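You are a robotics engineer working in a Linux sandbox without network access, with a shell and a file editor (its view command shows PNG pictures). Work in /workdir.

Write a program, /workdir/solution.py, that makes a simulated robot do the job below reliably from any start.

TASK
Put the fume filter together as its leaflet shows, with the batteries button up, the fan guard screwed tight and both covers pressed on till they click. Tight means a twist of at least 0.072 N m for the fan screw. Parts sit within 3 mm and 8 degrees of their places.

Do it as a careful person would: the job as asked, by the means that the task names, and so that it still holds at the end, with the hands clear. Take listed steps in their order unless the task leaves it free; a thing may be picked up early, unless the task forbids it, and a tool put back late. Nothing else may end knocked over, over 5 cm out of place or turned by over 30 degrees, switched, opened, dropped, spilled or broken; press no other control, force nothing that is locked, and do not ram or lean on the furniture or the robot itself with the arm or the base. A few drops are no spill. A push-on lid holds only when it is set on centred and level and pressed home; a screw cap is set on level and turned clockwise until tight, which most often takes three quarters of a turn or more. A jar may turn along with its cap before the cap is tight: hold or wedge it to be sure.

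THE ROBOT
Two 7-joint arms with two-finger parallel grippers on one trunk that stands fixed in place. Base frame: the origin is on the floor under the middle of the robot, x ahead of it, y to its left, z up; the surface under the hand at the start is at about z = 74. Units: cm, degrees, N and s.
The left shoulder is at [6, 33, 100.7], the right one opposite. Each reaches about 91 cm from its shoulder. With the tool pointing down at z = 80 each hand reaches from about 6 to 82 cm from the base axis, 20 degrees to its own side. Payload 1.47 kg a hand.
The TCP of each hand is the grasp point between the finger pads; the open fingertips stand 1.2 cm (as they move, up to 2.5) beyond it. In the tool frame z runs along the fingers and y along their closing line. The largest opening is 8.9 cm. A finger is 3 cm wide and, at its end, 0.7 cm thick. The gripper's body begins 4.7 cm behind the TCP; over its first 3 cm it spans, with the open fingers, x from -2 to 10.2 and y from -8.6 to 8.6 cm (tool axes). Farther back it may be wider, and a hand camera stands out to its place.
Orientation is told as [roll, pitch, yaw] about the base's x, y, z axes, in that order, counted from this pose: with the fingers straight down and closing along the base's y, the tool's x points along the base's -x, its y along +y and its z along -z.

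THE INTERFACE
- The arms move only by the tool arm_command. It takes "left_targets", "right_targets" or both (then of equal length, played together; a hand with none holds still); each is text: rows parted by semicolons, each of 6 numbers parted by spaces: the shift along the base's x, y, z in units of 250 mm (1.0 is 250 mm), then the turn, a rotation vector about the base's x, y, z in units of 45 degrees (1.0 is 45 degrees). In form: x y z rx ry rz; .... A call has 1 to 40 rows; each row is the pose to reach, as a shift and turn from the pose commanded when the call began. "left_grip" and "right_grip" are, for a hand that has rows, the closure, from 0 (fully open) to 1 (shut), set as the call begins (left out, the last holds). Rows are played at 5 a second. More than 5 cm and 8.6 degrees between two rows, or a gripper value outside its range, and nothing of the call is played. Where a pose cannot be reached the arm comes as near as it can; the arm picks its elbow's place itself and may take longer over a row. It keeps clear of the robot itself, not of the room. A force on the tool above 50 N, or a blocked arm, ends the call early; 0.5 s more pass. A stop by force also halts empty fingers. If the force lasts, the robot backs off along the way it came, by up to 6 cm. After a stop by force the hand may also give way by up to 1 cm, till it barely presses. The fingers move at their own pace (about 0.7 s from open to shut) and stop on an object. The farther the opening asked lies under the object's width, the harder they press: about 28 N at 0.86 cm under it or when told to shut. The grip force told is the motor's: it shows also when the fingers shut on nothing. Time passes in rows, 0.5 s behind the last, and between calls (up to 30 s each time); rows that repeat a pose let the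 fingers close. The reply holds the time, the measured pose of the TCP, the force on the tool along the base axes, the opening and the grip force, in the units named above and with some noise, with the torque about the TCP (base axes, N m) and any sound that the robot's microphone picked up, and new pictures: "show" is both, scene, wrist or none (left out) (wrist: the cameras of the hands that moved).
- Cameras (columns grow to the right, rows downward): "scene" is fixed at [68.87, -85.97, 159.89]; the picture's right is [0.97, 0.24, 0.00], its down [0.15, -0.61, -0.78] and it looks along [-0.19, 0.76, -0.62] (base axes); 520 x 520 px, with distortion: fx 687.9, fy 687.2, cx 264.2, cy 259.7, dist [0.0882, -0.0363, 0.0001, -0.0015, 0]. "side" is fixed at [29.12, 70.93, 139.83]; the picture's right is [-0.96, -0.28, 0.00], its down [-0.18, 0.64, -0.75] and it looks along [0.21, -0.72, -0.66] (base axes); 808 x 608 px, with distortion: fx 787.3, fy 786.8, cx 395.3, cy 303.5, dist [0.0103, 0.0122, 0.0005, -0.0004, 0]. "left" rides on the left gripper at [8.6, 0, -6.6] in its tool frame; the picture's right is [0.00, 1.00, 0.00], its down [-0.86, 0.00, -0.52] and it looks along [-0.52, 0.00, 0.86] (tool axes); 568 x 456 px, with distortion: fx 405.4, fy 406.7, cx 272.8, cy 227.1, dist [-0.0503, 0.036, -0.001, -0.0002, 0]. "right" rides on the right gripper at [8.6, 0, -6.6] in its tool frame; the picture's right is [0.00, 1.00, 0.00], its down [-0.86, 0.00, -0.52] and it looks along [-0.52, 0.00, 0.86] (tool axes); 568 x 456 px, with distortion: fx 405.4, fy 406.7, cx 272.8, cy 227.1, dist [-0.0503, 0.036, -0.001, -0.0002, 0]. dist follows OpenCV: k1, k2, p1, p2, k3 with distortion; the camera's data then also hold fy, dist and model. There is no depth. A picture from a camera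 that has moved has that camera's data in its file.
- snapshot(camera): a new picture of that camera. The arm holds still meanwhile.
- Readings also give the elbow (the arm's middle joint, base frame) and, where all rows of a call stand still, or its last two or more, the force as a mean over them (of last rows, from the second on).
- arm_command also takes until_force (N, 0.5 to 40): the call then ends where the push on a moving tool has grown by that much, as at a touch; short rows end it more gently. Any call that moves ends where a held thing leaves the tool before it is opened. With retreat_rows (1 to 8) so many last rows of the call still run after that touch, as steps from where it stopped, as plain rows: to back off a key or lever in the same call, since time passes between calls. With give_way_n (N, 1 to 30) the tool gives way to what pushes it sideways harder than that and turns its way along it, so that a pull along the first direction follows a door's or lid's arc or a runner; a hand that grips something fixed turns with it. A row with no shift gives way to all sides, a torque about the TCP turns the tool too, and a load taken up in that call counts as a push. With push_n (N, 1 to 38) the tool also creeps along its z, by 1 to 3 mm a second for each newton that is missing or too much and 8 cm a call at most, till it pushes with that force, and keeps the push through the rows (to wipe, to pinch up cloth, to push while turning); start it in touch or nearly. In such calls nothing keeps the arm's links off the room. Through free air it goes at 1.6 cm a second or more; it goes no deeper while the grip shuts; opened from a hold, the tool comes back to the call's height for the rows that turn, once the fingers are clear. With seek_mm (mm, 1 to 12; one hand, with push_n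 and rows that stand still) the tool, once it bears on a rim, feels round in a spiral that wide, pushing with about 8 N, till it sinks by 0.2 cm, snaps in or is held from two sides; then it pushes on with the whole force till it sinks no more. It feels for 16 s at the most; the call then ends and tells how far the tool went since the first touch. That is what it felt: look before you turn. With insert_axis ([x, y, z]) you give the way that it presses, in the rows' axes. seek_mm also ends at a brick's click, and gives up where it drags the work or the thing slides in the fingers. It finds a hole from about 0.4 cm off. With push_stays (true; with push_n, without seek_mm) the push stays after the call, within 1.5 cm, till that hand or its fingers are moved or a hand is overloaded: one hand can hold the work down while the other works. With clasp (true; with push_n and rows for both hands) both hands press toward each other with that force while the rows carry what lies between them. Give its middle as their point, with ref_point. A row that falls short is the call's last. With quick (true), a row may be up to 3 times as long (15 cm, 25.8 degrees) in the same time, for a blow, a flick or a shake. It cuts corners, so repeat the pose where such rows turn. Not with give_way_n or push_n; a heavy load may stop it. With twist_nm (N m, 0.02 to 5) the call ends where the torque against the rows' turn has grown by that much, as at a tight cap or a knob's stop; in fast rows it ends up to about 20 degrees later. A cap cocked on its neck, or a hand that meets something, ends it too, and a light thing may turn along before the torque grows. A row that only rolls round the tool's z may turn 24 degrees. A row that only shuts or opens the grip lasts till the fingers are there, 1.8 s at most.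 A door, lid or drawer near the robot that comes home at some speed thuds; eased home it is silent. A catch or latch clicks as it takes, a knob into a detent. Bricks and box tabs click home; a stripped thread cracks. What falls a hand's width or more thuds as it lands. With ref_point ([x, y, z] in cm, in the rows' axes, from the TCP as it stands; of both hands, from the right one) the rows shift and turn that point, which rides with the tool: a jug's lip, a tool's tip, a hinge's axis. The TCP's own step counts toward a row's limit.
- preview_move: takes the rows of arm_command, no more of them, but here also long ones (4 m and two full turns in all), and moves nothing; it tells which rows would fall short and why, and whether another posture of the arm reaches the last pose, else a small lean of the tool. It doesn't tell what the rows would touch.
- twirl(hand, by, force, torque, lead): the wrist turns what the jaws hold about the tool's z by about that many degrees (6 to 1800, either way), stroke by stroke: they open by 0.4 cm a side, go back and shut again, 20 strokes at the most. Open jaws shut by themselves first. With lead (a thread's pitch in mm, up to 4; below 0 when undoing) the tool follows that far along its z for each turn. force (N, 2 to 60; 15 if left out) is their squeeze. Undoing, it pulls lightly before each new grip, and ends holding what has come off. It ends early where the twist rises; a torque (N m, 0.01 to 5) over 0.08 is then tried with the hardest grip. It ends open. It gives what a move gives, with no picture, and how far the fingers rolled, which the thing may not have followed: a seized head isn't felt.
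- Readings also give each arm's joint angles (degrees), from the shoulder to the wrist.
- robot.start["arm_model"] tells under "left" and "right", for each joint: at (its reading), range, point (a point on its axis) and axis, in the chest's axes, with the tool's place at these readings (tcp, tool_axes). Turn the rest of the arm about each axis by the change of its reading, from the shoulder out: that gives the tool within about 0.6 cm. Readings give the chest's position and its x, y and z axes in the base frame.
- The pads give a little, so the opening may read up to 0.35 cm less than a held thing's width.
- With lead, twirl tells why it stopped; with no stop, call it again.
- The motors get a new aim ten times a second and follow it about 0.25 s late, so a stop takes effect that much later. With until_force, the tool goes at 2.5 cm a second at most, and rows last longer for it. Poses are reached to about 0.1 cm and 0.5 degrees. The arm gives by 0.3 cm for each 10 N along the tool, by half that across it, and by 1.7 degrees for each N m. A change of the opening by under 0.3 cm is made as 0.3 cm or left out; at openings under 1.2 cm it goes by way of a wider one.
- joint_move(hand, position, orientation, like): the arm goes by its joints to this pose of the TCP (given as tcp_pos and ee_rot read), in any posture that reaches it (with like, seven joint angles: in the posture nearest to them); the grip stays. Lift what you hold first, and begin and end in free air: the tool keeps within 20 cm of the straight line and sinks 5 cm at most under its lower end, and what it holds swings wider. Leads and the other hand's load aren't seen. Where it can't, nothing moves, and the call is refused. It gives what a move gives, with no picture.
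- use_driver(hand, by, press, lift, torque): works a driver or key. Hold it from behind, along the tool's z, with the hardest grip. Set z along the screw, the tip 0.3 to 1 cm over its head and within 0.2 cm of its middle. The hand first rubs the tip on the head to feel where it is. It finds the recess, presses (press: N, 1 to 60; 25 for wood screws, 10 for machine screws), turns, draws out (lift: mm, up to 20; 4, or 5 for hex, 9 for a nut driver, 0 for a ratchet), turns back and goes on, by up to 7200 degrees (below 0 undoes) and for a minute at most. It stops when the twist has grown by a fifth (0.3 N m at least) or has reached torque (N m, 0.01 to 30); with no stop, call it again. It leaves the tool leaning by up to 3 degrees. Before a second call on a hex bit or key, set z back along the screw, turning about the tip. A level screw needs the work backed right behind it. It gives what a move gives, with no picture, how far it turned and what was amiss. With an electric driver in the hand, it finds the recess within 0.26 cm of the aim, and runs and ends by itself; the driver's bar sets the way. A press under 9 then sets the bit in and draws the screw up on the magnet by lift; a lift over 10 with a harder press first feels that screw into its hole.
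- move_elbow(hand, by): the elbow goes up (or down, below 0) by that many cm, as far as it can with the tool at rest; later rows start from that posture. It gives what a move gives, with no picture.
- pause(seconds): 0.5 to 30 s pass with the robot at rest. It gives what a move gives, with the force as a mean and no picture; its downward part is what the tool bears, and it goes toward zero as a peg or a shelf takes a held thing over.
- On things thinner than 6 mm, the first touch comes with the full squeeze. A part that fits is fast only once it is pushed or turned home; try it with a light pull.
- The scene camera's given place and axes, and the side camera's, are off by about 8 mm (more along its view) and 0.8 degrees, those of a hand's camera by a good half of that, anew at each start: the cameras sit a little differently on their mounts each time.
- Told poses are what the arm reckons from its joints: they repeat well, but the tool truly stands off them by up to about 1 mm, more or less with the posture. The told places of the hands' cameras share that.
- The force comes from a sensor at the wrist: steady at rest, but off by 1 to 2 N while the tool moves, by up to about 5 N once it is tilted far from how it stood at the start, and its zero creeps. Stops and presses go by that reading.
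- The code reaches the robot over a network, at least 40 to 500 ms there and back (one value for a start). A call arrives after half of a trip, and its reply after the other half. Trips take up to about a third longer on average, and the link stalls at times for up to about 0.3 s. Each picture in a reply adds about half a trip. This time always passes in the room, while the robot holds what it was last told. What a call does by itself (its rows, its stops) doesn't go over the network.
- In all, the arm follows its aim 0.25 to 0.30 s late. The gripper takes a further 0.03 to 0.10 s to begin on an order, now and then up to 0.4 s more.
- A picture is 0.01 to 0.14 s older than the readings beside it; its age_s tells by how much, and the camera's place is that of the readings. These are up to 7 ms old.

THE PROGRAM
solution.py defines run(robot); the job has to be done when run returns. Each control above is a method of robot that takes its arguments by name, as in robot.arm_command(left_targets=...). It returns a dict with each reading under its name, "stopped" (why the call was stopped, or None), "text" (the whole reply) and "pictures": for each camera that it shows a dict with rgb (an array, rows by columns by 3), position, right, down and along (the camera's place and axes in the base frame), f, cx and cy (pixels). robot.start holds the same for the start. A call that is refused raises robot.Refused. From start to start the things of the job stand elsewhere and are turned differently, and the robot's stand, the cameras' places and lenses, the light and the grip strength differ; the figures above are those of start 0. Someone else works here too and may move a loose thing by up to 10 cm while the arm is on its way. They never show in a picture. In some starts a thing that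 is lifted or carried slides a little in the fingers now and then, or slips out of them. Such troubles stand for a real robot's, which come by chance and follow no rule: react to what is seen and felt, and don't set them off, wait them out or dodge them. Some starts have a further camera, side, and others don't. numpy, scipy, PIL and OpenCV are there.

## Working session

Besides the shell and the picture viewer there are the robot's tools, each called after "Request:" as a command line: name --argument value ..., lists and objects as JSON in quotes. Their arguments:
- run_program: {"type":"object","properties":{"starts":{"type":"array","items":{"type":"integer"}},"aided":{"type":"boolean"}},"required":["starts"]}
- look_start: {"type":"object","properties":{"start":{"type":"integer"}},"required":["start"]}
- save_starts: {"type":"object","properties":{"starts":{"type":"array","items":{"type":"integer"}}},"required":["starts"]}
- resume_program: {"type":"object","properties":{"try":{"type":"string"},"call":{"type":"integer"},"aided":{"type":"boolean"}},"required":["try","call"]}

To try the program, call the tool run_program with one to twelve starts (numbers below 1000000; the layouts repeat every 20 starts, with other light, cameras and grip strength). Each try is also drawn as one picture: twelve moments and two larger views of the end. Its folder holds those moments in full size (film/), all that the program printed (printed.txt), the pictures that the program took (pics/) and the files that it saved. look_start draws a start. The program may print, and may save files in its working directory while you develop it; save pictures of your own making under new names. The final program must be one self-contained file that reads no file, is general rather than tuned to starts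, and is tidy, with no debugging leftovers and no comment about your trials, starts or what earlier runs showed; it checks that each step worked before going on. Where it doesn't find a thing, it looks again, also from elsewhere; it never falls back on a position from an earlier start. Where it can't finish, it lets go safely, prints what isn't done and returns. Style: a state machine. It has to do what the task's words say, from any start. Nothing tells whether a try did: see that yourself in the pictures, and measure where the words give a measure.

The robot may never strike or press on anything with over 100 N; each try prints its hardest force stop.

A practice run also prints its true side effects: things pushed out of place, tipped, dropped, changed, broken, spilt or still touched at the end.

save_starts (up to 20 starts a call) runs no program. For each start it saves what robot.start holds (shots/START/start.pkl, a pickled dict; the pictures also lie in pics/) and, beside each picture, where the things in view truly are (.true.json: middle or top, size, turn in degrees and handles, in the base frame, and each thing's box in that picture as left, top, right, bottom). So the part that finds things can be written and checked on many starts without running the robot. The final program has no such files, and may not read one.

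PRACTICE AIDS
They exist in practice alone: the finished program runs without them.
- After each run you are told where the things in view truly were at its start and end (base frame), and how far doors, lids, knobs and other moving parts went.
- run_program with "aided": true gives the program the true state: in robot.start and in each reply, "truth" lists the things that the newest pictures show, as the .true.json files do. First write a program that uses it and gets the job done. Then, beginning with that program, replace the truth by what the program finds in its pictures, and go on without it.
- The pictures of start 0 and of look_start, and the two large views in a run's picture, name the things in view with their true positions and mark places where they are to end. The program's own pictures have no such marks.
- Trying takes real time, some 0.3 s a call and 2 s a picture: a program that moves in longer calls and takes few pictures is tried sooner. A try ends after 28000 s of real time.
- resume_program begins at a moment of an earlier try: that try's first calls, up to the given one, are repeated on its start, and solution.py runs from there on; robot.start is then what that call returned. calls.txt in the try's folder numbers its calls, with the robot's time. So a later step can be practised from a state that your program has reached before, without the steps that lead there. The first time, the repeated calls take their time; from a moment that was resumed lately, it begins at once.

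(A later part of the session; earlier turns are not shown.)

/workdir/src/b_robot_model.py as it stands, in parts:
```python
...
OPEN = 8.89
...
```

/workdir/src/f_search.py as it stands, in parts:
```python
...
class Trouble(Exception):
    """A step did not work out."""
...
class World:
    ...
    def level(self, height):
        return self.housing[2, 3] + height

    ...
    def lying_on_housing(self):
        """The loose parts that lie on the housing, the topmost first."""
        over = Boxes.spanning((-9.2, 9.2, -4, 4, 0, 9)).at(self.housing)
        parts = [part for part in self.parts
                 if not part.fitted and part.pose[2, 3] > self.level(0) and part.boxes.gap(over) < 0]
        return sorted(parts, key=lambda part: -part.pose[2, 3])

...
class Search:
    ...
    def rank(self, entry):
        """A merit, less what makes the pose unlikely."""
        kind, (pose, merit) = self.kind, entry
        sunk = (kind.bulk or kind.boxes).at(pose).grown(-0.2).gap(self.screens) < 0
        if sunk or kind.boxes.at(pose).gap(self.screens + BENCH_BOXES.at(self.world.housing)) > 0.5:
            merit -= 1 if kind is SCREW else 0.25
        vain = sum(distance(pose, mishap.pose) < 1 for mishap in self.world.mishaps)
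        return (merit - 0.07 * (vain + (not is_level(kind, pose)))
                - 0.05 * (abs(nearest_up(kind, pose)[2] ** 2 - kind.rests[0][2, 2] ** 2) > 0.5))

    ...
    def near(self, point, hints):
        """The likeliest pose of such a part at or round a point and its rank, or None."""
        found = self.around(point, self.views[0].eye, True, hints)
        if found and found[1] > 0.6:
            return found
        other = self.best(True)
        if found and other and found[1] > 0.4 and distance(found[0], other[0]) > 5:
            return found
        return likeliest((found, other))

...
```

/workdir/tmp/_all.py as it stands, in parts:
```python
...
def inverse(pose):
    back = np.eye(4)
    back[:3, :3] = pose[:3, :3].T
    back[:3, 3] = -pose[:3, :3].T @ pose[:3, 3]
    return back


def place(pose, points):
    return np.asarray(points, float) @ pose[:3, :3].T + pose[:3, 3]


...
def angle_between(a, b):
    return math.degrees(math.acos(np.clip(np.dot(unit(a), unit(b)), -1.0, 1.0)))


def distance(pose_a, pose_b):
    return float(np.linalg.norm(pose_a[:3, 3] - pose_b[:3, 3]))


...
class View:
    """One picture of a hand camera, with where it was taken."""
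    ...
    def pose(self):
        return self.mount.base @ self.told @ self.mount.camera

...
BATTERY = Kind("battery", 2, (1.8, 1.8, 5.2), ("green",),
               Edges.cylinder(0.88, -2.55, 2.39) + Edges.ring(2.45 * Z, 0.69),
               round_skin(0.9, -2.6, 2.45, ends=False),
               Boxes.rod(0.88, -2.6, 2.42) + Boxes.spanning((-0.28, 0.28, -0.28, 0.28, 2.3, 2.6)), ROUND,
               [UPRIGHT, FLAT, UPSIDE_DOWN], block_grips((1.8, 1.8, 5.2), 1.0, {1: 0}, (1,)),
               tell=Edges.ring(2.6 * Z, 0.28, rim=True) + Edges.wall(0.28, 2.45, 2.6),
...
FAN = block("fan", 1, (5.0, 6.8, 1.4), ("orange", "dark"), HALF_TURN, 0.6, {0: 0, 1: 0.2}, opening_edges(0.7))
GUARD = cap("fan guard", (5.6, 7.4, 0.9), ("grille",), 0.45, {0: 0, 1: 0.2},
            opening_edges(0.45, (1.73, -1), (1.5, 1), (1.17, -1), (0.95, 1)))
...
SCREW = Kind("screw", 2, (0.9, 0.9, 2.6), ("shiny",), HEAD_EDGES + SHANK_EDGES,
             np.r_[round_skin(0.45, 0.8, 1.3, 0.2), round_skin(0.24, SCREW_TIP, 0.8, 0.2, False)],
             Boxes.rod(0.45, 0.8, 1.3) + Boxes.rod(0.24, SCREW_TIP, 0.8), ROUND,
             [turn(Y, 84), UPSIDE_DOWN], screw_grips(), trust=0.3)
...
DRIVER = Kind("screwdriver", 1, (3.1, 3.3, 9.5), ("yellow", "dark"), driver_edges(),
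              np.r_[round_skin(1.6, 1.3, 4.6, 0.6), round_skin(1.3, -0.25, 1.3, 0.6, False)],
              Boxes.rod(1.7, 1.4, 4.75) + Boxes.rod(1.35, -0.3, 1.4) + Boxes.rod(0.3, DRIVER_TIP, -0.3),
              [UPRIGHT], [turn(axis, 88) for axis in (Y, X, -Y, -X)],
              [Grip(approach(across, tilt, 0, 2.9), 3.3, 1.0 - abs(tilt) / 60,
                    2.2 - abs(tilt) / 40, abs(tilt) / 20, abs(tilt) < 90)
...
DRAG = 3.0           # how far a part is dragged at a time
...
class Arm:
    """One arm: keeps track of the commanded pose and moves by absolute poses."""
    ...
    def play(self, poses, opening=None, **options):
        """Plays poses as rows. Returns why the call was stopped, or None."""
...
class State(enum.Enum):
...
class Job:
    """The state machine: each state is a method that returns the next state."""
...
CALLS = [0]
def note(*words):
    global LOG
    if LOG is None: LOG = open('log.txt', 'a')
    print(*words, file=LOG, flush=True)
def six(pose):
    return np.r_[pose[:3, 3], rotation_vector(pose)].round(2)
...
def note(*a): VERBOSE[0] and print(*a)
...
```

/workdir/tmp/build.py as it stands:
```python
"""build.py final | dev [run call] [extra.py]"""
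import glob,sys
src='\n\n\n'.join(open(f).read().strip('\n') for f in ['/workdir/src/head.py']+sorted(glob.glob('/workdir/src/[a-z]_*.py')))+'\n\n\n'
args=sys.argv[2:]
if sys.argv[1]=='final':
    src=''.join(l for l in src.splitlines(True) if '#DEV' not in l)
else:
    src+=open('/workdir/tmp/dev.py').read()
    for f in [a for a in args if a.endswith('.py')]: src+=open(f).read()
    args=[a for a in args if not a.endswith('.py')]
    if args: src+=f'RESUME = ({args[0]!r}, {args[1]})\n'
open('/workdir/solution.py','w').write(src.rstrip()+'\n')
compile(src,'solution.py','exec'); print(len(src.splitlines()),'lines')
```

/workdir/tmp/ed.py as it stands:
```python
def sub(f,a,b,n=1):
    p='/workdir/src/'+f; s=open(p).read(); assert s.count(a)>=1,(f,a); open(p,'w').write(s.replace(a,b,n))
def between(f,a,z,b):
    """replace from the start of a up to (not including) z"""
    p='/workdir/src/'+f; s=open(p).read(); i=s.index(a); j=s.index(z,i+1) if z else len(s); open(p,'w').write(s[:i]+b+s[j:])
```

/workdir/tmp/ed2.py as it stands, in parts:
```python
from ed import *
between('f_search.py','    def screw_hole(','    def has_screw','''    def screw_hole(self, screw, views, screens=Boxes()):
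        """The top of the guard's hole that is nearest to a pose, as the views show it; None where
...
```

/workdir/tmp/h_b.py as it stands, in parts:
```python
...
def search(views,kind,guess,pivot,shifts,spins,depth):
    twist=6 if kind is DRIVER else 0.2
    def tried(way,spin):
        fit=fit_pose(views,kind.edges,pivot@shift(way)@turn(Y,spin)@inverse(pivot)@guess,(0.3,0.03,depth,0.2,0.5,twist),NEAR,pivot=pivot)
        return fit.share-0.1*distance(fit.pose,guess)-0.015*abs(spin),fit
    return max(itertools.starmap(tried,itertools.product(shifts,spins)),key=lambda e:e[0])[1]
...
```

```bash
cd /workdir/tmp; cp -r ../src ../bak/src_29_1750; (OMP_NUM_THREADS=1 nohup python3 mc.py 2000 400 > mc0.txt 2>&1 &) ; sleep 5; for r in 48 67 50; do grep -n "missed" -B12 ../runs/053_start$r/log.txt | grep -E "TAKE|missed" | cut -c1-80; done; ./lg 053_start48 562 760 n | grep -v -E "^hole|^holder|^housing|^in rack|^==|^guard" | cut -c1-150 | head -50
```

```text
865:TROUBLE the fingers missed the part
951:TROUBLE the fingers missed the part
1002:TROUBLE the fingers missed the part
412:TROUBLE the fingers missed the part
396:TROUBLE the fingers missed the part
TROUBLE the part has left the fingers
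inspect screw (([ 5.3 1.34 2.74 -171.04 0.89 55.59]) (0.53))
plan screw left SET_DOWN tilt 84 w 0.48 2.7 cost 5.32 [ 5.3 1.34 2.74 -171.04 0.89 55.59] [ 6. -12. -3.24 21.95 81.93 -24.38]
sight [-0.08 0.24 -0. 0. -0. -4. ] 0.7
sight [ 0. 0.1 0. 0. -0. -1.75] 0.68
at take [-0.22 0.03 0.14 -0.21 0.14 -0.02]
TROUBLE the fingers missed the part
inspect screw (([ 5.38 1.41 2.21 3.26 64.35 -5.24]) (0.56))
plan screw right FIT rack tilt 28 w 0.9 2.7 cost 1.63 [ 5.38 1.41 2.21 3.26 64.35 -5.24] [ 18.2 -8.5 -1.75 0. 0. -90. ]
sight [ 0.02 -0.06 0. -0. 0. 2.75] 0.61
sight [-0.25 -0.09 0. 0. 0. 7. ] 0.47
at take [-0.08 0.03 0.3 -0.04 0.1 0.18]
TROUBLE the fingers missed the part
inspect screw (([ 12.84 0.57 -3.24 -70.43 61.16 78.19]) (0.93))
inspect screw (([ 12.9 0.56 -3.24 -71.62 60.3 79.52]) (0.99))
plan screw left SET_DOWN tilt 84 w 0.9 4.1 cost 6.44 [ 12.9 0.56 -3.24 -71.62 60.3 79.52] [ 6. -12. -3.24 0. 84. 0. ]
sight [-0.02 -0.05 -0. 0. 0. -6. ] 0.72
sight [-0.09 -0.32 0. -0. -0. -2. ] -0.45
at take [-0.03 -0.02 0.1 -0.06 -0.37 0.17]
TROUBLE the fingers missed the part
inspect screw (([ 17.74 3.41 -3.24 -23.67 81.61 26.24]) (0.8))
inspect screw (([ 17.76 3.41 -3.24 -22.4 81.86 24.83]) (0.77))
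plan screw right FIT rack tilt 28 w 0.9 2.7 cost 1.6 [ 17.76 3.41 -3.24 -22.4 81.86 24.83] [ 18.2 -8.5 -1.75 0. 0. -90. ]
sight [-0.04 -0.02 0. -0. -0. 1.75] 0.67
sight [ 0.1 -0.02 -0. 0. -0. -0.75] 0.95
at take [-0.01 0.02 0.02 0.14 0.2 -0.17]
hold screw [-0.67 -0. 3.18] [-0.23 0.01 0.12] [ 0.03 -0. 0.04] 0.76 100
aimed [ 0.03 -0.01 1.04 -0.07 0.22 -0.04]
lowered [ 0. -0.03 0.15 -0.07 0.22 -0.04]
lowered [ 0. -0.05 -0.25 -0.07 0.22 -0.04]
plan screw left FIT tilt 0 w 0.9 2.7 cost 1.29 [ 18.14 -8.51 -2.3 -0. 0. 135. ] [ 5.5 2.7 1.2 0. 0. 150. ]
sight [-0. 0.04 0. 0. 0. 0. ] 0.7
sight [-0. -0.51 0. 0. 0. 0. ] 0.64
at take [ 0.07 0.02 -0. -0.19 -0.06 0.15]
hold screw [ 0.11 -0.02 3.27] [ 1.46 -1.7 -0. ] [ 0.18 -0.02 0.01] 0.64 98
aimed [-0. -0.05 2.09 0.26 0.25 -0.1 ]
lowered [-0. -0.03 0.1 0.26 0.25 -0.1 ]
lowered [ 0.02 -0. -0.04 -0.12 0. 0.41]
```

```bash
cd /workdir/tmp; grep -n -E "^== TAKE|missed" ../runs/053_start48/log.txt | grep -B1 missed | cut -c1-60;  for r in 67 50; do grep -E "^== TAKE|missed" ../runs/053_start$r/log.txt | grep -B1 missed | cut -c1-60; done; python3 ov.py 55 2.3 053_start48:563-680:sight
```

```text
850:== TAKE @579 screw setbacks=2.0 cpu=262 wall=2408
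865:TROUBLE the fingers missed the part
934:== TAKE @635 screw setbacks=3.0 cpu=276 wall=2526
951:TROUBLE the fingers missed the part
985:== TAKE @668 screw setbacks=4.0 cpu=286 wall=2605
1002:TROUBLE the fingers missed the part
== TAKE @251 screw setbacks=0 cpu=79 wall=1307
TROUBLE the fingers missed the part
== TAKE @252 fan setbacks=0 cpu=85 wall=1311
TROUBLE the fingers missed the part
```

View /workdir/tmp/m.png

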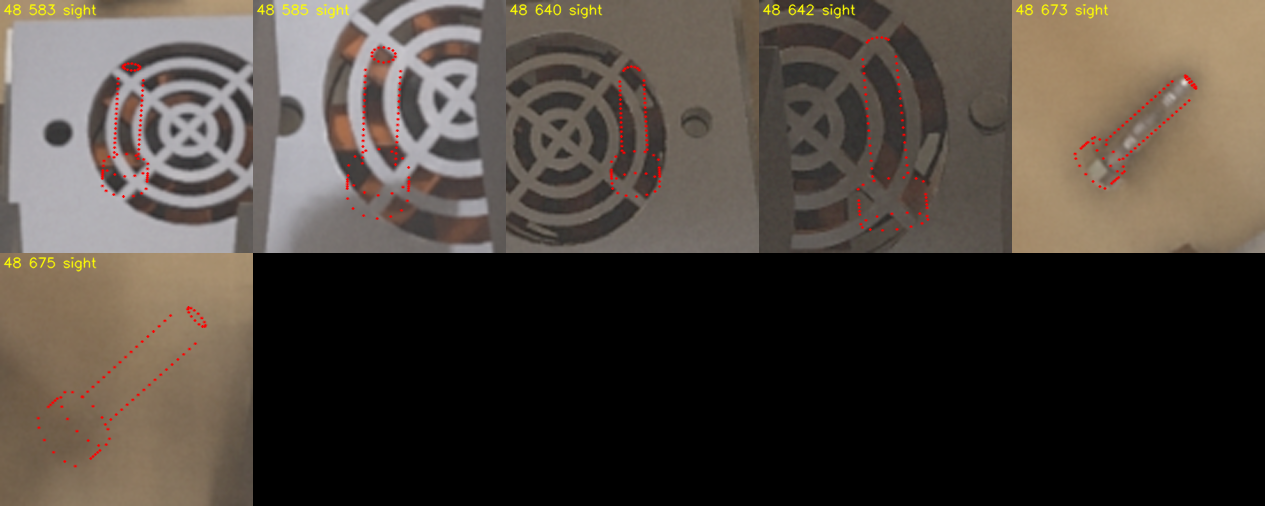

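```bash
cd /workdir/tmp; ./lg 053_start67 251 275 | grep -v -E "^hole|^holder" | cut -c1-150 | tail -22; ./lg 053_start50 252 265 n | cut -c1-150; python3 ov.py 110 1.3 053_start67:251-270:sight 053_start50:252-262:sight; cat mc0.txt | cut -c1-160
```

```text
 #259 look right
sight [ 0.42 -0.06 -0. -0. 0. -2. ] -0.34
 #260 r n=1 p=[44.71 -16.41 77.99] r=[0.2 56.1 108.4] f=[1.5 2.0 0.8] w=2.69
 #261 r n=1 p=[44.67 -16.44 77.81] r=[-0.5 55.8 107.8] f=[1.4 2.4 0.4] w=2.69
 #262 r n=4 {uf: 2} p=[44.68 -16.42 77.56] r=[-0.5 55.8 107.9] f=[1.5 2.2 1.0] w=2.69 row 4: TOUCH
 #263 r n=3 {uf: 2} p=[44.67 -16.43 77.56] r=[-0.5 55.8 107.9] f=[1.6 2.1 1.1] w=2.69 row 2: TOUCH
at take [-0.01 0.01 -0.01 0.2 -0.2 0.18]
 #264 r n=1 {'grip': 1.0} p=[44.68 -16.43 77.56] r=[-0.5 55.8 107.9] f=[1.6 2.1 1.0] w=0.0
 #265 r n=1 {'grip': 0.696} p=[44.67 -16.44 77.56] r=[-0.5 55.8 107.9] f=[1.6 2.1 0.9] w=2.69
TROUBLE the fingers missed the part
== RECOVER @265 screw setbacks=1 cpu=80 wall=1342
 #266 r n=4 p=[44.56 -16.44 84.25] r=[-0.5 55.7 107.9] f=[1.6 2.0 0.8] w=2.69
 #267 r n=1 {'grip': 0.0} p=[44.58 -16.46 84.24] r=[-0.5 55.8 107.9] f=[1.6 2.0 0.8] w=8.87
== LOCATE @267 screw setbacks=1 cpu=80 wall=1346
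 #268 r joint_mov n=1 p=[46.29 -20.33 85.7] r=[27.3 -7.4 -174.7] f=[1.0 1.0 0.1] w=8.87
 #269 r joint_mov n=1 p=[48.01 -24.54 87.16] r=[0.0 0.1 -90.3] f=[0.6 0.7 0.2] w=8.87
 #270 look right
 #271 r joint_mov n=1 p=[48.02 -28.03 86.04] r=[-11.7 18.6 -92.3] f=[1.0 0.2 -0.2] w=8.87
 #272 r joint_mov n=1 p=[48.1 -32.37 84.62] r=[0.1 50.0 -90.0] f=[1.4 0.2 -0.4] w=8.87
 #273 look right
 #274 r joint_mov n=1 p=[48.0 -32.41 89.59] r=[0.1 49.8 -90.0] f=[1.2 0.4 -0.4] w=8.87
 #275 r joint_mov n=1 p=[47.82 -29.25 89.31] r=[-19.3 9.7 -136.8] f=[0.9 0.1 -0.4] w=8.87
housing [-0.01 -0.01 0. -0. -0. -0. ] 0.68 382
seated? [-0.02 0.02 -0.02 -0.11 0.89 0.46] 0.77
== PLAN @252 fan setbacks=0 cpu=85 wall=1311
plan fan left FIT tilt 0 w 5.0 6.8 cost 1.32 [ 13.48 -16.65 -2.9 -0.04 -0.02 -61.66] [ 5.5 0. 0.7 -0. 0. 180. ]
== TAKE @252 fan setbacks=0 cpu=85 wall=1311
sight [ 0.11 -0.05 0. 0. 0. -0.13] 0.85
sight [-0.26 -0.05 0. 0. 0. -0.43] 0.04
at take [-0.02 0.04 -0.03 0.15 -0.06 -0.03]
TROUBLE the fingers missed the part
== RECOVER @262 fan setbacks=1 cpu=86 wall=1333
== LOCATE @264 fan setbacks=1 cpu=86 wall=1336
```

View /workdir/tmp/m.png

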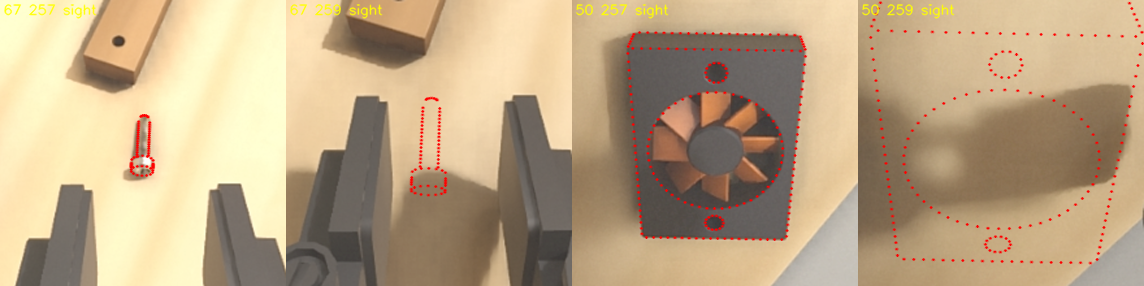

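```bash
cd /workdir/tmp; cat > e_3.py <<'E'
from ed import *
sub('f_search.py','''        if found and other and found[1] > 0.4 and distance(found[0], other[0]) > 5:
''','''        if found and other and found[1] > max(0.4, other[1] - 0.2) and distance(found[0], other[0]) > 5:
''')
sub('f_search.py','''            merit -= 1 if kind is SCREW else 0.25
''','''            merit -= 1 if kind is SCREW else 0.25
        if kind is SCREW and pose[2, 3] > self.world.level(0):  # grilles and slots have many edges like a screw's
            merit -= 0.17
''')
E
python3 e_3.py; cat > x_stress.py <<'E'
import random
RND = random.Random()
DROPPED = {}
JOB = [None]
_follow = Arm.follow
def follow(self, legs):
    job = JOB[0]
    key = (id(next((s for s in job.steps if not s.part), None)), bool(job.detour))
    poses = [pose for leg in legs for pose in leg + leg[-1:]]
    if not (job.rig.part and self.gripped) or key in DROPPED or len(poses) < 6 or job.part.kind is not job.step.kind:
        return _follow(self, legs)
    DROPPED[key] = 1
    if RND.random() > (0.85 if job.part.kind in (DRIVER,) else 0.65): return _follow(self, legs)
    n = max(1, min(36, int((len(poses) - 3) * RND.random() ** 1.3)))
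    self.play(poses[:n]); w = self.width
    self.gripped = None
    self.play(poses[n:n + 3], min(OPEN, w + 0.6))
    note("DROP", job.part.kind.name, six(inverse(job.world.housing) @ job.rig.held))
    raise Trouble("the part has left the fingers")
Arm.follow = follow
_cp = checkpoint
def checkpoint(job):
    if JOB[0] is None: RND.seed(str(job.robot.start["right_tcp_pos"]) + str(job.robot.start["pictures"]["scene"]["position"]) + SALT)
    JOB[0] = job
    if job.state is State.FINISH and job.step and job.calibrated and not job.rig.part:
        step = next(s for s in job.steps if not s.part); note("SKIP", step.kind.name); print("SKIP", step.kind.name, CALLS[0])
        group = (FAN, GUARD, SCREW, DRIVER)
        gone = [s for s in job.steps if s is step or (not s.part and step.kind in group and s.kind in group)]
        job.steps = [s for s in job.steps if s not in gone]
        for p in [job.part] + job.world.lying_on_housing():
            if p: p.fitted = True
        job.setbacks, job.survey_due, job.state, job.part, job.detour, job.world.in_doubt, job.redone = 0, 3, State.PLAN, None, None, False, 0
    _cp(job)
_inspect = Job.inspect
LAST = [None]
_snap = Arm.look
def look(self):
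    r = self.robot.snapshot(camera=self.hand); LAST[0] = (LAST[0] or [])[-3:] + [r.get("truth") or []]
    view = View(r["pictures"][self.hand], self.told, self.width, self.mount); view.name = CALLS[0]; return view
Arm.look = look
def inspect(self, part, *a, **k):
    ok = _inspect(self, part, *a, **k)
    word = {"yellow filter": "yellow", "carbon cartridge": "carbon", "battery": "green battery", "fan": "filter fan", "blue cover": "blue", "green cover": "battery cover", "screw": "fan screw"}.get(part.kind.name, part.kind.name)
    ts = [t for T in LAST[0] or [] for t in T if word in t["name"] and (part.kind is not BATTERY or "cover" not in t["name"])]
    t = min(ts[::-1], key=lambda t: round(np.linalg.norm(t["centre"] - part.pose[:3, 3]), 1), default=None)
    if t: note("TRUE", ok, part.kind.name, "off", round(float(np.linalg.norm(t["centre"] - part.pose[:3, 3])), 1), "tilt", t.get("tilt"), "mine", round(angle_between(part.pose[:3, 2], Z)), place(inverse(self.world.housing), t["centre"]).round(1))
    else: note("TRUE", ok, part.kind.name, "not in view")
    return ok
Job.inspect = inspect
MOST_SETBACKS = 8
SALT = "a"
E
python3 build.py dev x_stress.py; cat mc0.txt | cut -c1-150
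```

```text
2911 lines
```

Request:
run_program --starts '[21,22,23,24,25,26]' --aided true

```text
start 21: the program ran to its end; ended at 5793 s after 2149 calls; force stops 0; side effects: fume carbon0 on the floor; picture: runs/055_start21/film.png
truly, at the start (base frame, cm): green battery middle [72.3, 7.1, 77.5], turned 41.0 degrees; green battery middle [47.2, 9.7, 77.5], turned -119.0 degrees; yellow dust filter middle [55.5, 29.0, 77.5], turned -90.0 degrees; carbon cartridge middle [39.6, 29.0, 77.5], turned -118.0 degrees; carbon cartridge middle [44.2, -6.3, 77.5], turned -141.0 degrees; filter fan middle [68.5, -13.7, 75.6], turned 99.0 degrees; fan guard middle [73.3, -26.6, 75.2], turned -17.0 degrees; fan screw middle [58.6, -14.5, 75.2], turned -97.0 degrees; fan screw middle [54.6, -1.3, 75.2], turned -73.0 degrees; green battery cover middle [69.9, 28.2, 76.1], turned -19.0 degrees; blue cartridge cover middle [42.3, 20.7, 76.1], turned 142.0 degrees; stubby screwdriver middle [52.0, -23.6, 79.7], turned 95.0 degrees; fume filter parts board middle [56.0, 2.5, 75.9], turned -90.0 degrees; fume filter housing middle [61.5, 2.5, 76.9], turned -90.0 degrees; folded teal t-shirt middle [57.6, 54.1, 76.9], turned -89.0 degrees; folded teal t-shirt middle [59.3, 54.6, 74.9], turned -91.0 degrees
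truly, at the end (base frame, cm): green battery middle [60.3, 9.9, 77.9], turned 34.0 degrees; green battery middle [62.7, 10.0, 77.9], turned -124.0 degrees; yellow dust filter middle [61.5, 7.0, 77.9], turned -90.0 degrees; carbon cartridge middle [-81.2, 45.0, 0.8], turned 26.0 degrees; carbon cartridge middle [61.6, 5.1, 77.9], turned -90.0 degrees; filter fan middle [61.6, -3.0, 79.2], turned 90.0 degrees; fan guard middle [61.5, -3.0, 79.8], turned -90.0 degrees; fan screw middle [64.2, -2.9, 79.5], turned 109.0 degrees; fan screw middle [58.8, -2.9, 79.4], turned 118.0 degrees; green battery cover middle [61.5, 10.0, 79.7], turned -90.0 degrees; blue cartridge cover middle [61.5, 4.7, 79.7], turned 90.0 degrees; folded teal t-shirt middle [57.6, 54.1, 76.9], turned -89.0 degrees; folded teal t-shirt middle [59.3, 54.6, 74.9], turned -91.0 degrees
fit, carbon cartridge: the part has left the fingers
survey, carbon cartridge: the part is not found
survey, carbon cartridge: the part is not found
survey, carbon cartridge: the part is not found
survey, carbon cartridge: the part is not found
survey, carbon cartridge: the part is not found
survey, carbon cartridge: the part is not found
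survey, carbon cartridge: the part is not found
survey, carbon cartridge: the part is not found
survey, carbon cartridge: the part is not found
SKIP carbon cartridge 879
fit, fan: the part has left the fingers
set_down, fan guard: the part has left the fingers
fit, screw: the part has left the fingers
drive, screwdriver: the part has left the fingers
survey, screwdriver: the part is not found
survey, screwdriver: the part is not found
survey, screwdriver: the part is not found
survey, screwdriver: the part is not found
survey, screwdriver: the part is not found
survey, screwdriver: the part is not found
survey, screwdriver: the part is not found
survey, screwdriver: the part is not found
SKIP screwdriver 2074
fit, blue cover: the part has left the fingers
Not done: tightening a screw, tightening a screw

start 22: the program ran to its end; ended at 2106 s after 1134 calls; force stops 0; side effects: none; picture: runs/055_start22/film.png
truly, at the start (base frame, cm): green battery middle [49.4, 24.7, 77.5], turned -163.0 degrees; green battery middle [60.3, 17.8, 77.5], turned 18.0 degrees; yellow dust filter middle [55.5, 29.0, 77.5], turned -90.0 degrees; carbon cartridge middle [44.1, 14.2, 77.5], turned -13.0 degrees; carbon cartridge middle [43.9, 3.7, 77.5], turned 53.0 degrees; filter fan middle [51.1, 5.5, 75.6], turned 169.0 degrees; fan guard middle [61.2, -27.2, 75.3], turned 77.0 degrees; fan screw middle [47.9, -16.2, 75.2], turned -171.0 degrees; fan screw middle [69.3, 12.0, 75.2], turned -58.0 degrees; green battery cover middle [74.0, 30.6, 75.8], turned 81.0 degrees; blue cartridge cover middle [41.1, 23.6, 76.1], turned -162.0 degrees; stubby screwdriver middle [52.0, -23.7, 79.7], turned 95.0 degrees; fume filter parts board middle [56.0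, 2.5, 75.9], turned -90.0 degrees; fume filter housing middle [61.5, 2.5, 76.9], turned -90.0 degrees
truly, at the end (base frame, cm): green battery middle [60.1, 10.1, 77.9], turned -174.0 degrees; green battery middle [62.6, 10.1, 77.9], turned 19.0 degrees; yellow dust filter middle [61.3, 7.1, 77.9], turned -90.0 degrees; carbon cartridge middle [61.3, 3.0, 77.9], turned -90.0 degrees; carbon cartridge middle [61.3, 5.2, 77.9], turned 90.0 degrees; filter fan middle [61.3, -2.8, 79.2], turned 90.0 degrees; fan guard middle [61.4, -2.7, 79.8], turned -89.0 degrees; fan screw middle [58.6, -2.8, 79.4], turned 130.0 degrees; fan screw middle [64.0, -2.8, 79.4], turned -143.0 degrees; green battery cover middle [61.3, 10.1, 79.7], turned 90.0 degrees; blue cartridge cover middle [61.3, 4.8, 79.7], turned -90.0 degrees; folded teal t-shirt middle [57.7, 54.1, 76.9], turned -89.0 degrees; folded teal t-shirt middle [59.4, 54.6, 74.9], turned -91.0 degrees; stubby screwdriver middle [52.0, -24.4, 79.7], turned -94.0 degrees
fit, battery: the part has left the fingers
fit, battery: the part has left the fingers
fit, yellow filter: the part has left the fingers
fit, carbon cartridge: the part has left the fingers
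fit, fan: the part has left the fingers
set_down, screw: the part has left the fingers
fit, screw: the part has left the fingers
set_down, screw: the part has left the fingers
fit, screw: the part has left the fingers
fit, screw: the part has left the fingers
drive, screwdriver: the part has left the fingers
fit, blue cover: the part has left the fingers
set_down, green cover: the part has left the fingers
The fume filter is put together.

start 23: the program ran to its end; ended at 2199 s after 1210 calls; force stops 0; side effects: none; picture: runs/055_start23/film.png
truly, at the start (base frame, cm): green battery middle [44.0, -7.0, 77.5], turned -85.0 degrees; green battery middle [64.3, -1.0, 77.5], turned -99.0 degrees; yellow dust filter middle [50.5, 24.0, 77.5], turned -90.0 degrees; carbon cartridge middle [64.3, 15.4, 77.5], turned 136.0 degrees; carbon cartridge middle [63.9, 4.2, 77.5], turned 143.0 degrees; filter fan middle [44.8, 0.3, 75.6], turned 147.0 degrees; fan guard middle [59.1, -30.4, 75.3], turned 14.0 degrees; fan screw middle [66.1, -21.8, 75.2], turned 0.0 degrees; fan screw middle [57.6, 9.6, 75.2], turned 39.0 degrees; green battery cover middle [60.5, 25.0, 76.1], turned -90.0 degrees; blue cartridge cover middle [35.2, 19.2, 76.1], turned -143.0 degrees; stubby screwdriver middle [47.0, -28.6, 79.7], turned 95.0 degrees; fume filter parts board middle [51.0, -2.5, 75.9], turned -90.0 degrees; fume filter housing middle [56.5, -2.5, 76.9], turned -90.0 degrees; folded teal t-shirt middle [52.6, 49.1, 76.9], turned -89.0 degrees; folded teal t-shirt middle [54.3, 49.6, 74.9], turned -91.0 degrees
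truly, at the end (base frame, cm): green battery middle [55.2, 5.0, 77.9], turned 169.0 degrees; green battery middle [57.6, 5.0, 77.9], turned -77.0 degrees; yellow dust filter middle [56.4, 2.0, 77.9], turned 90.0 degrees; carbon cartridge middle [56.4, -2.1, 77.9], turned -90.0 degrees; carbon cartridge middle [56.4, 0.1, 77.9], turned 90.0 degrees; filter fan middle [56.4, -7.9, 79.2], turned 91.0 degrees; fan guard middle [56.4, -7.9, 79.8], turned 91.0 degrees; fan screw middle [59.1, -7.9, 79.4], turned -56.0 degrees; fan screw middle [53.7, -7.9, 79.4], turned 121.0 degrees; green battery cover middle [56.4, 5.0, 79.7], turned 90.0 degrees; blue cartridge cover middle [56.4, -0.3, 79.7], turned -90.0 degrees; folded teal t-shirt middle [52.6, 49.1, 76.9], turned -89.0 degrees; stubby screwdriver middle [47.0, -28.7, 79.7], turned 110.0 degrees; folded teal t-shirt middle [54.3, 49.6, 74.9], turned -91.0 degrees
fit, battery: the part has left the fingers
fit, yellow filter: the part has left the fingers
fit, carbon cartridge: the part has left the fingers
set_down, carbon cartridge: the part has left the fingers
fit, fan: the part has left the fingers
fit, fan guard: the part has left the fingers
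fit, screw: the part has left the fingers
set_down, screw: the part has left the fingers
fit, screw: the part has left the fingers
take, screw: the fingers missed the part
drive, screwdriver: the part has left the fingers
fit, blue cover: the part has left the fingers
fit, green cover: the part has left the fingers
The fume filter is put together.

start 24: the program ran to its end; ended at 1723 s after 890 calls; force stops 0; side effects: none; picture: runs/055_start24/film.png
truly, at the start (base frame, cm): green battery middle [53.9, 17.4, 77.5], turned 15.0 degrees; green battery middle [47.7, 19.2, 77.5], turned 31.0 degrees; yellow dust filter middle [55.5, 34.0, 77.5], turned -90.0 degrees; carbon cartridge middle [48.0, 12.3, 77.5], turned -90.0 degrees; carbon cartridge middle [62.1, 35.4, 77.5], turned -41.0 degrees; filter fan middle [42.9, 1.9, 75.6], turned -71.0 degrees; fan guard middle [68.2, -20.1, 75.3], turned -108.0 degrees; fan screw middle [50.4, 2.5, 75.2], turned -30.0 degrees; fan screw middle [48.4, -15.1, 75.2], turned -21.0 degrees; green battery cover middle [63.9, 27.5, 76.1], turned 121.0 degrees; blue cartridge cover middle [42.9, 26.2, 76.1], turned -64.0 degrees; stubby screwdriver middle [52.0, -18.7, 79.7], turned 95.0 degrees; fume filter parts board middle [56.0, 7.5, 75.9], turned -90.0 degrees; fume filter housing middle [61.5, 7.5, 76.9], turned -90.0 degrees
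truly, at the end (base frame, cm): green battery middle [60.2, 14.9, 77.9], turned -5.0 degrees; green battery middle [62.7, 14.9, 77.9], turned 34.0 degrees; yellow dust filter middle [61.5, 11.9, 77.9], turned 90.0 degrees; carbon cartridge middle [61.5, 10.0, 77.9], turned -90.0 degrees; carbon cartridge middle [61.5, 7.8, 77.9], turned 90.0 degrees; filter fan middle [61.5, 2.0, 79.2], turned -90.0 degrees; fan guard middle [61.5, 2.0, 79.8], turned -90.0 degrees; fan screw middle [58.8, 2.0, 79.4], turned -92.0 degrees; fan screw middle [64.2, 2.0, 79.4], turned 113.0 degrees; green battery cover middle [61.5, 14.9, 79.7], turned 90.0 degrees; blue cartridge cover middle [61.5, 9.6, 79.7], turned -90.0 degrees; folded teal t-shirt middle [57.7, 59.1, 76.9], turned -89.0 degrees; folded teal t-shirt middle [59.4, 59.6, 74.9], turned -91.0 degrees
fit, battery: the part has left the fingers
fit, battery: the part has left the fingers
fit, yellow filter: the part has left the fingers
fit, yellow filter: the part has left the fingers
take, yellow filter: the part is not where it was
fit, carbon cartridge: the part has left the fingers
fit, carbon cartridge: the part has left the fingers
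fit, fan: the part has left the fingers
fit, screw: the part has left the fingers
drive, screwdriver: the part has left the fingers
fit, green cover: the part has left the fingers
The fume filter is put together.

start 25: the program ran to its end; ended at 1991 s after 1088 calls; force stops 0; side effects: none; picture: runs/055_start25/film.png
truly, at the start (base frame, cm): green battery middle [36.1, 10.5, 74.9], turned -90.0 degrees; green battery middle [42.7, 28.6, 77.5], turned 99.0 degrees; yellow dust filter middle [55.5, 29.0, 77.5], turned -90.0 degrees; carbon cartridge middle [52.6, 20.6, 77.5], turned 71.0 degrees; carbon cartridge middle [69.3, 17.6, 77.5], turned 94.0 degrees; filter fan middle [67.6, -14.6, 75.6], turned -168.0 degrees; fan guard middle [64.6, -29.6, 75.3], turned -114.0 degrees; fan screw middle [54.8, 6.5, 75.2], turned -121.0 degrees; fan screw middle [46.6, 6.3, 75.2], turned -126.0 degrees; green battery cover middle [66.9, 27.7, 76.1], turned -94.0 degrees; blue cartridge cover middle [40.8, 20.3, 76.1], turned -174.0 degrees; stubby screwdriver middle [52.0, -23.7, 79.7], turned 95.0 degrees; folded teal t-shirt middle [57.7, 54.1, 76.9], turned -89.0 degrees; folded teal t-shirt middle [59.4, 54.6, 74.9], turned -91.0 degrees; fume filter parts board middle [56.0, 2.5, 75.9], turned -90.0 degrees; fume filter housing middle [61.5, 2.5, 76.9], turned -90.0 degrees
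truly, at the end (base frame, cm): green battery middle [62.7, 9.9, 77.9], turned -31.0 degrees; green battery middle [60.4, 9.9, 77.9], turned 129.0 degrees; yellow dust filter middle [61.6, 6.9, 77.9], turned 90.0 degrees; carbon cartridge middle [61.6, 5.0, 77.9], turned 90.0 degrees; carbon cartridge middle [61.6, 2.8, 77.9], turned -90.0 degrees; filter fan middle [61.5, -3.0, 79.2], turned -89.0 degrees; fan guard middle [61.5, -3.0, 79.8], turned 91.0 degrees; fan screw middle [49.1, 4.2, 75.2], turned -168.0 degrees; fan screw middle [64.3, -3.0, 79.5], turned -89.0 degrees; green battery cover middle [66.9, 27.7, 76.1], turned -94.0 degrees; blue cartridge cover middle [40.8, 20.3, 76.1], turned -174.0 degrees; folded teal t-shirt middle [57.7, 54.1, 76.9], turned -89.0 degrees; folded teal t-shirt middle [59.4, 54.6, 74.9], turned -91.0 degrees; stubby screwdriver middle [52.0, -23.7, 79.7], turned 95.0 degrees
fit, battery: the part has left the fingers
fit, yellow filter: the part has left the fingers
take, yellow filter: the fingers missed the part
fit, carbon cartridge: the part has left the fingers
fit, carbon cartridge: the part has left the fingers
fit, fan: the part has left the fingers
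fit, fan guard: the part has left the fingers
fit, screw: the part has left the fingers
set_down, screw: the part has left the fingers
plan, screw: there is no way to take the part
plan, screw: there is no way to take the part
plan, screw: there is no way to take the part
plan, screw: there is no way to take the part
plan, screw: there is no way to take the part
plan, screw: there is no way to take the part
plan, screw: there is no way to take the part
set_down, screw: the part has left the fingers
fit, screw: the part has left the fingers
Not done: screw, screwdriver, blue cover, green cover, tightening a screw, tightening a screw

start 26: the program ran to its end; ended at 2162 s after 1133 calls; force stops 0; side effects: none; picture: runs/055_start26/film.png
truly, at the start (base frame, cm): green battery middle [44.4, 22.9, 77.5], turned -177.0 degrees; green battery middle [70.9, -5.1, 77.5], turned -30.0 degrees; yellow dust filter middle [55.5, 29.0, 77.5], turned -90.0 degrees; carbon cartridge middle [45.7, 4.0, 77.5], turned 179.0 degrees; carbon cartridge middle [71.7, 12.4, 77.5], turned 123.0 degrees; filter fan middle [43.8, -6.1, 75.6], turned -76.0 degrees; fan guard middle [71.9, -25.3, 75.3], turned -103.0 degrees; fan screw middle [53.1, 2.2, 75.2], turned -164.0 degrees; fan screw middle [39.9, 4.7, 75.1], turned 127.0 degrees; green battery cover middle [71.1, 20.0, 76.1], turned -174.0 degrees; blue cartridge cover middle [44.7, 12.8, 76.1], turned -38.0 degrees; stubby screwdriver middle [52.0, -23.6, 79.7], turned 95.0 degrees; fume filter housing middle [61.5, 2.5, 76.9], turned -90.0 degrees; fume filter parts board middle [56.0, 2.5, 75.9], turned -90.0 degrees; fume filter leaflet middle [86.3, 4.7, 87.3], turned -89.0 degrees
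truly, at the end (base frame, cm): green battery middle [62.7, 9.9, 77.9], turned -179.0 degrees; green battery middle [60.3, 9.9, 77.9], turned 30.0 degrees; yellow dust filter middle [61.4, 6.9, 77.9], turned 90.0 degrees; carbon cartridge middle [61.4, 5.0, 77.9], turned 90.0 degrees; carbon cartridge middle [61.4, 2.8, 77.9], turned 90.0 degrees; filter fan middle [61.4, -3.0, 79.2], turned -90.0 degrees; fan guard middle [61.4, -3.0, 79.8], turned -90.0 degrees; fan screw middle [58.8, -3.0, 79.4], turned -9.0 degrees; fan screw middle [64.2, -3.0, 79.4], turned -79.0 degrees; green battery cover middle [61.5, 9.9, 79.7], turned -90.0 degrees; blue cartridge cover middle [61.5, 4.6, 79.7], turned 90.0 degrees; folded teal t-shirt middle [57.6, 54.1, 76.9], turned -89.0 degrees; folded teal t-shirt middle [59.3, 54.6, 74.9], turned -91.0 degrees; stubby screwdriver middle [51.8, -24.2, 79.7], turned -85.0 degrees
fit, battery: the part has left the fingers
fit, yellow filter: the part has left the fingers
fit, carbon cartridge: the part has left the fingers
fit, screw: the part has left the fingers
fit, screw: the part has left the fingers
set_down, screw: the part has left the fingers
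fit, screw: the part has left the fingers
drive, screwdriver: the part has left the fingers
check, screwdriver: the part is not seen in its seat
fit, blue cover: the part has left the fingers
fit, blue cover: the part has left the fingers
The fume filter is put together.
```

```bash
cd /workdir/tmp; grep -v "^ok" mc0.txt | cut -c1-170; grep -c "^ok" mc0.txt; grep -h "^ok" mc0.txt | grep DRA | cut -c1-150 | head -30
```

```text
FAIL 1 2055 screw [ 9.8 -0.1 -3.2] up [ 0.82 -0.57  0.1 ] off 0 
FAIL 132 2310 screwdriver [13.7 -6.9 -1. ] up [-0.19 -0.95 -0.24] off 20 scr:DRANone scr:DRANone scr:DRANone scr:DRANone scr:DRANone scr:DRANone scr:DRANone
fan guard 0 / 27 t 1.4 len 1.6
fan 0 / 38 t 1.2 len 1.5
blue cover 0 / 34 t 0.9 len 1.6
carbon cartridge 0 / 72 t 1.8 len 1.9
screw 1 / 62 t 5.3 len 2.8
screwdriver 1 / 46 t 3.8 len 1.7
yellow filter 0 / 34 t 1.9 len 1.9
green cover 0 / 30 t 1.0 len 1.5
battery 0 / 48 t 6.4 len 2.4
34
ok   7 2153 screw [16.3 -6.6 -3.2] up [0.19 0.98 0.1 ] off 0 scr:DRANone scr:SET84 scr:FIT28 scr:FIT0
ok   3 2197 screw [ 15.2 -10.1  -3.2] up [-0.64  0.76  0.1 ] off 0 scr:DRANone scr:FIT28 scr:FIT0
ok   10 2256 screw [11.3 -2.2 -2.3] up [ 0.  0. -1.] off 0 scr:DRANone scr:SET84 scr:FIT38 scr:FIT0
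ok   6 2259 screw [ 8.9 -2.7  0.4] up [0.55 0.83 0.1 ] off 0 scr:DRANone scr:SET84 scr:FIT28 scr:FIT0
ok   11 2279 screw [-13.7  -2.8  -2.3] up [-0. -0. -1.] off 0 scr:DRANone scr:SET84 scr:FIT38 scr:FIT0
ok   43 2301 screw [13.3 -7.6 -2.3] up [ 0.55  0.29 -0.78] off 38 scr:DRANone scr:SET84 scr:FIT28 scr:FIT0
ok   6 2309 screwdriver [13.4  1.1 -2.3] up [-1.   -0.    0.09] off 3 scr:DRANone scr:FIT45
ok   5 2334 screwdriver [ 4.1 -8.1 -2.2] up [-1.   -0.    0.03] off 0 scr:DRANone scr:SET90 scr:FIT45
ok   8 2347 carbon cartridge [-9.6  4.9 -0. ] up [-0.34  0.21 -0.92] off 24 car:DRANone car:SET60 car:FIT0
ok   7 2349 yellow filter [-4.4  8.4 -3.1] up [1. 0. 0.] off 0 yel:DRANone yel:SET90 yel:SET35 yel:FIT0
ok   3 2361 screwdriver [14.5 -3.9 -2.2] up [-0.41 -0.9   0.13] off 25 scr:DRANone scr:SET45 scr:FIT45
```

```bash
cd /workdir/tmp; cat > dr.py <<'E'
"""dr.py RUNGLOB: one line for each drop: what followed till the step was done"""
import sys,glob,re
for f in sorted(glob.glob(f'/workdir/runs/{sys.argv[1]}/log.txt')):
    run=f.split('/')[3]; n=0; cur=None; out=[]
    for l in open(f):
        l=l.rstrip(); m=re.match(r'  #(\d+)',l)
        if m: n=int(m.group(1))
        if l.startswith('TROUBLE the part has left'):
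            cur=[n,kind,[]]; out.append(cur)
        m=re.match(r'== (\w+) @\d+ (.*) setbacks=(\S+)',l)
        if m:
            kind=m.group(2)
            if cur and m.group(1)=='PLAN' and float(m.group(3))<1: cur=None
            if cur and m.group(1) in ('SURVEY','REVIEW','PRESS'): cur[2].append(m.group(1)[:3])
        if not cur: continue
        if l.startswith('TRUE'):
            w=l.split()
            if 'off' in w:
                off=float(w[w.index('off')+1]); t=w[w.index('tilt')+1]
                cur[2].append(('i%s'%t if off<0.5 else 'WRONG%.1f'%off) if w[1]=='True' else 'unseen%.0f'%off)
            else: cur[2].append('PHANTOM' if w[1]=='True' else 'out')
        if l.startswith('plan '):
            m=re.search(r'(SET_DOWN|FIT|DRAG|DRIVE) (rack)? ?tilt (\w+) (spare)?',l); cur[2].append(m.group(1)[:3]+(m.group(2) or '')[:1]+m.group(3)[:3]+('s' if m.group(4) else ''))
        if l.startswith('TROUBLE') and 'has left' not in l: cur[2].append('!'+'_'.join(l.split()[-2:]))
    for n,k,ev in out:
        if len(sys.argv)>2 or any(e[0] in '!WP' or e[:3] in ('SUR','DRA','uns') or e[-1]=='s' for e in ev): print(run[9:],n,k,' '.join(ev)[:170])
    print(run,len(out),'drops')
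E
python3 dr.py '055_*'
```

```text
21 191 carbon cartridge unseen29 unseen35 SUR unseen39 unseen29 unseen9 FIT0
21 1234 screwdriver unseen3 unseen0 SUR unseen27 out unseen30 unseen32 unseen38 unseen36 !not_found SUR unseen24 unseen27 unseen33 unseen33 unseen31 unseen38 !not_found SUR unseen26 unseen19
055_start21 6 drops
22 464 screw i84 FITr38 SUR FIT0
22 621 screw i83 SET84 i83 SUR FITr28
22 824 screwdriver WRONG0.5 SET90s i166 FIT60 DRI0
055_start22 13 drops
23 520 screw unseen18 i84 FITr38 FIT0
23 708 screw i84 SET84 i84 SUR FITr28 !the_part i84 SET84 i84 FITr28 FIT0
23 938 screwdriver DRI0 SUR DRI0
055_start23 12 drops
24 235 yellow filter i90 SET60 i180 FIT0 !it_was i180 SUR FIT0
055_start24 10 drops
25 277 yellow filter unseen13 i90 SET90 !the_part i90 SET60 i180 FIT0
25 537 fan unseen5 i53 FIT0
25 705 screw i83 SET84 i84 FITr28 SUR FIT0
055_start25 10 drops
26 620 screw i84 SET84 i84 SUR FITr28 FIT0
26 766 screwdriver i22 FIT60 !its_seat i154 FIT60 SUR DRI0
055_start26 10 drops
```

```bash
cd /workdir/tmp; for r in 21 22 23 24 25 26; do grep "^== " ../runs/055_start$r/log.txt | tail -1; done; ./lg 055_start21 184 194 | cut -c1-170;  ./lg 055_start21 1228 1275 n | cut -c1-150 | head -30; grep -n "no way" -B8 ../runs/055_start25/log.txt | grep -E "inspect|TRUE|==" | head -8 | cut -c1-150
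```

```text
== FINISH @2147  setbacks=0 cpu=3180 wall=8902
== FINISH @1133  setbacks=0 cpu=313 wall=3872
== FINISH @1208  setbacks=0 cpu=256 wall=4162
== FINISH @889  setbacks=0 cpu=152 wall=3165
== FINISH @1085 screw setbacks=9 cpu=250 wall=2961
== FINISH @1132  setbacks=0 cpu=407 wall=4149
 #184 look left
sight [-0.09 -0.1 0. 0. -0. 0.07] 0.74
 #185 l n=6 {uf: 4} p=[39.57 28.51 81.48] r=[0.0 0.2 -117.9] f=[0.0 0.0 0.3] w=6.39
 #186 look left
sight [-0.05 -0.04 0.01 0. -0. -0.18] 0.69
 #187 l n=2 {uf: 4} p=[39.5 28.42 81.01] r=[0.2 -0.3 -118.4] f=[0.0 0.1 0.4] w=6.39
at take [-0.03 0.03 -0.03 -0.2 -0.34 0.2 ]
 #188 l n=1 {'grip': 0.584} p=[39.49 28.42 81.0] r=[0.2 -0.3 -118.4] f=[0.1 0.0 0.4] w=4.59
 #189 l n=2 p=[39.48 28.4 83.99] r=[0.2 -0.3 -118.4] f=[0.1 0.1 -0.2] w=4.59
== FIT @189 carbon cartridge setbacks=0 cpu=51 wall=529
 #190 l n=3 p=[39.46 28.43 87.72] r=[0.2 -0.2 -118.3] f=[-0.1 0.0 0.1] w=4.59
 #191 l n=3 {'grip': 0.416} p=[45.53 22.02 87.93] r=[0.1 -0.3 -110.9] f=[-0.1 0.0 0.3] w=5.19 {'heard': 'thud thud thud'}
DROP carbon cartridge [-20.03 -15.98 5.93 0.01 -0.05 -20.77]
TROUBLE the part has left the fingers
== RECOVER @191 carbon cartridge setbacks=1 cpu=52 wall=533
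 #192 l n=1 {'grip': 0.0} p=[45.51 21.87 87.94] r=[0.1 -0.3 -110.9] f=[0.1 0.0 0.3] w=8.88
== LOCATE @192 carbon cartridge setbacks=1 cpu=52 wall=535
 #193 l joint_mov n=1 p=[44.51 22.49 85.5] r=[-0.1 0.1 0.2] f=[0.0 0.0 0.3] w=8.88
 #194 look left
sight [ 0. -0.07 0.15 1.31 0.21 -3.19] 0.32
at take [-0.03 -0.03 -0.03 0.29 0.33 -0.35]
== DRIVE @1232 screwdriver setbacks=0 cpu=1075 wall=4793
DROP screwdriver [ 6.39 2.16 11.68 -0.11 -0.26 -7.93]
TROUBLE the part has left the fingers
== RECOVER @1234 screwdriver setbacks=1 cpu=1075 wall=4805
== LOCATE @1235 screwdriver setbacks=1 cpu=1075 wall=4807
inspect screwdriver (([ -10.7 12.16 -3.26 -115.47 22.18 114.7 ]) (0.22))
TRUE False screwdriver off 3.1 tilt 22 mine 0 [ 5.4 -0.7 3.4]
inspect screwdriver (([ 5.24 -0.47 3.01 15.98 -79.8 19.31]) (0.28))
inspect screwdriver (([ 5.36 -0.61 3.09 29.4 -76.84 10.32]) (0.38))
TRUE False screwdriver off 0.5 tilt 22 mine 81 [ 5.4 -0.7 3.4]
== SURVEY @1264 screwdriver setbacks=1 cpu=1222 wall=5040
1237-== CHECK @835 screw setbacks=3.0 cpu=189 wall=2387
1242-== PLAN @836 screw setbacks=0 cpu=190 wall=2388
1276-inspect screw (array([   1.68,   -4.89,   -3.24, -119.54,    1.88,  132.83]), np.float64(0.7))
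1277-TRUE True screw off 0.1 tilt 83 mine 84 [ 1.6 -5.  -3.3]
1278-== PLAN @857 screw setbacks=1 cpu=197 wall=2440
1311-inspect screw (array([   1.69,   -4.86,   -3.24,  119.88,    1.03, -133.22]), np.float64(0.78))
1312-TRUE True screw off 0.1 tilt 83 mine 84 [ 1.7 -5.  -3.3]
1313-== PLAN @877 screw setbacks=2 cpu=201 wall=2486
```

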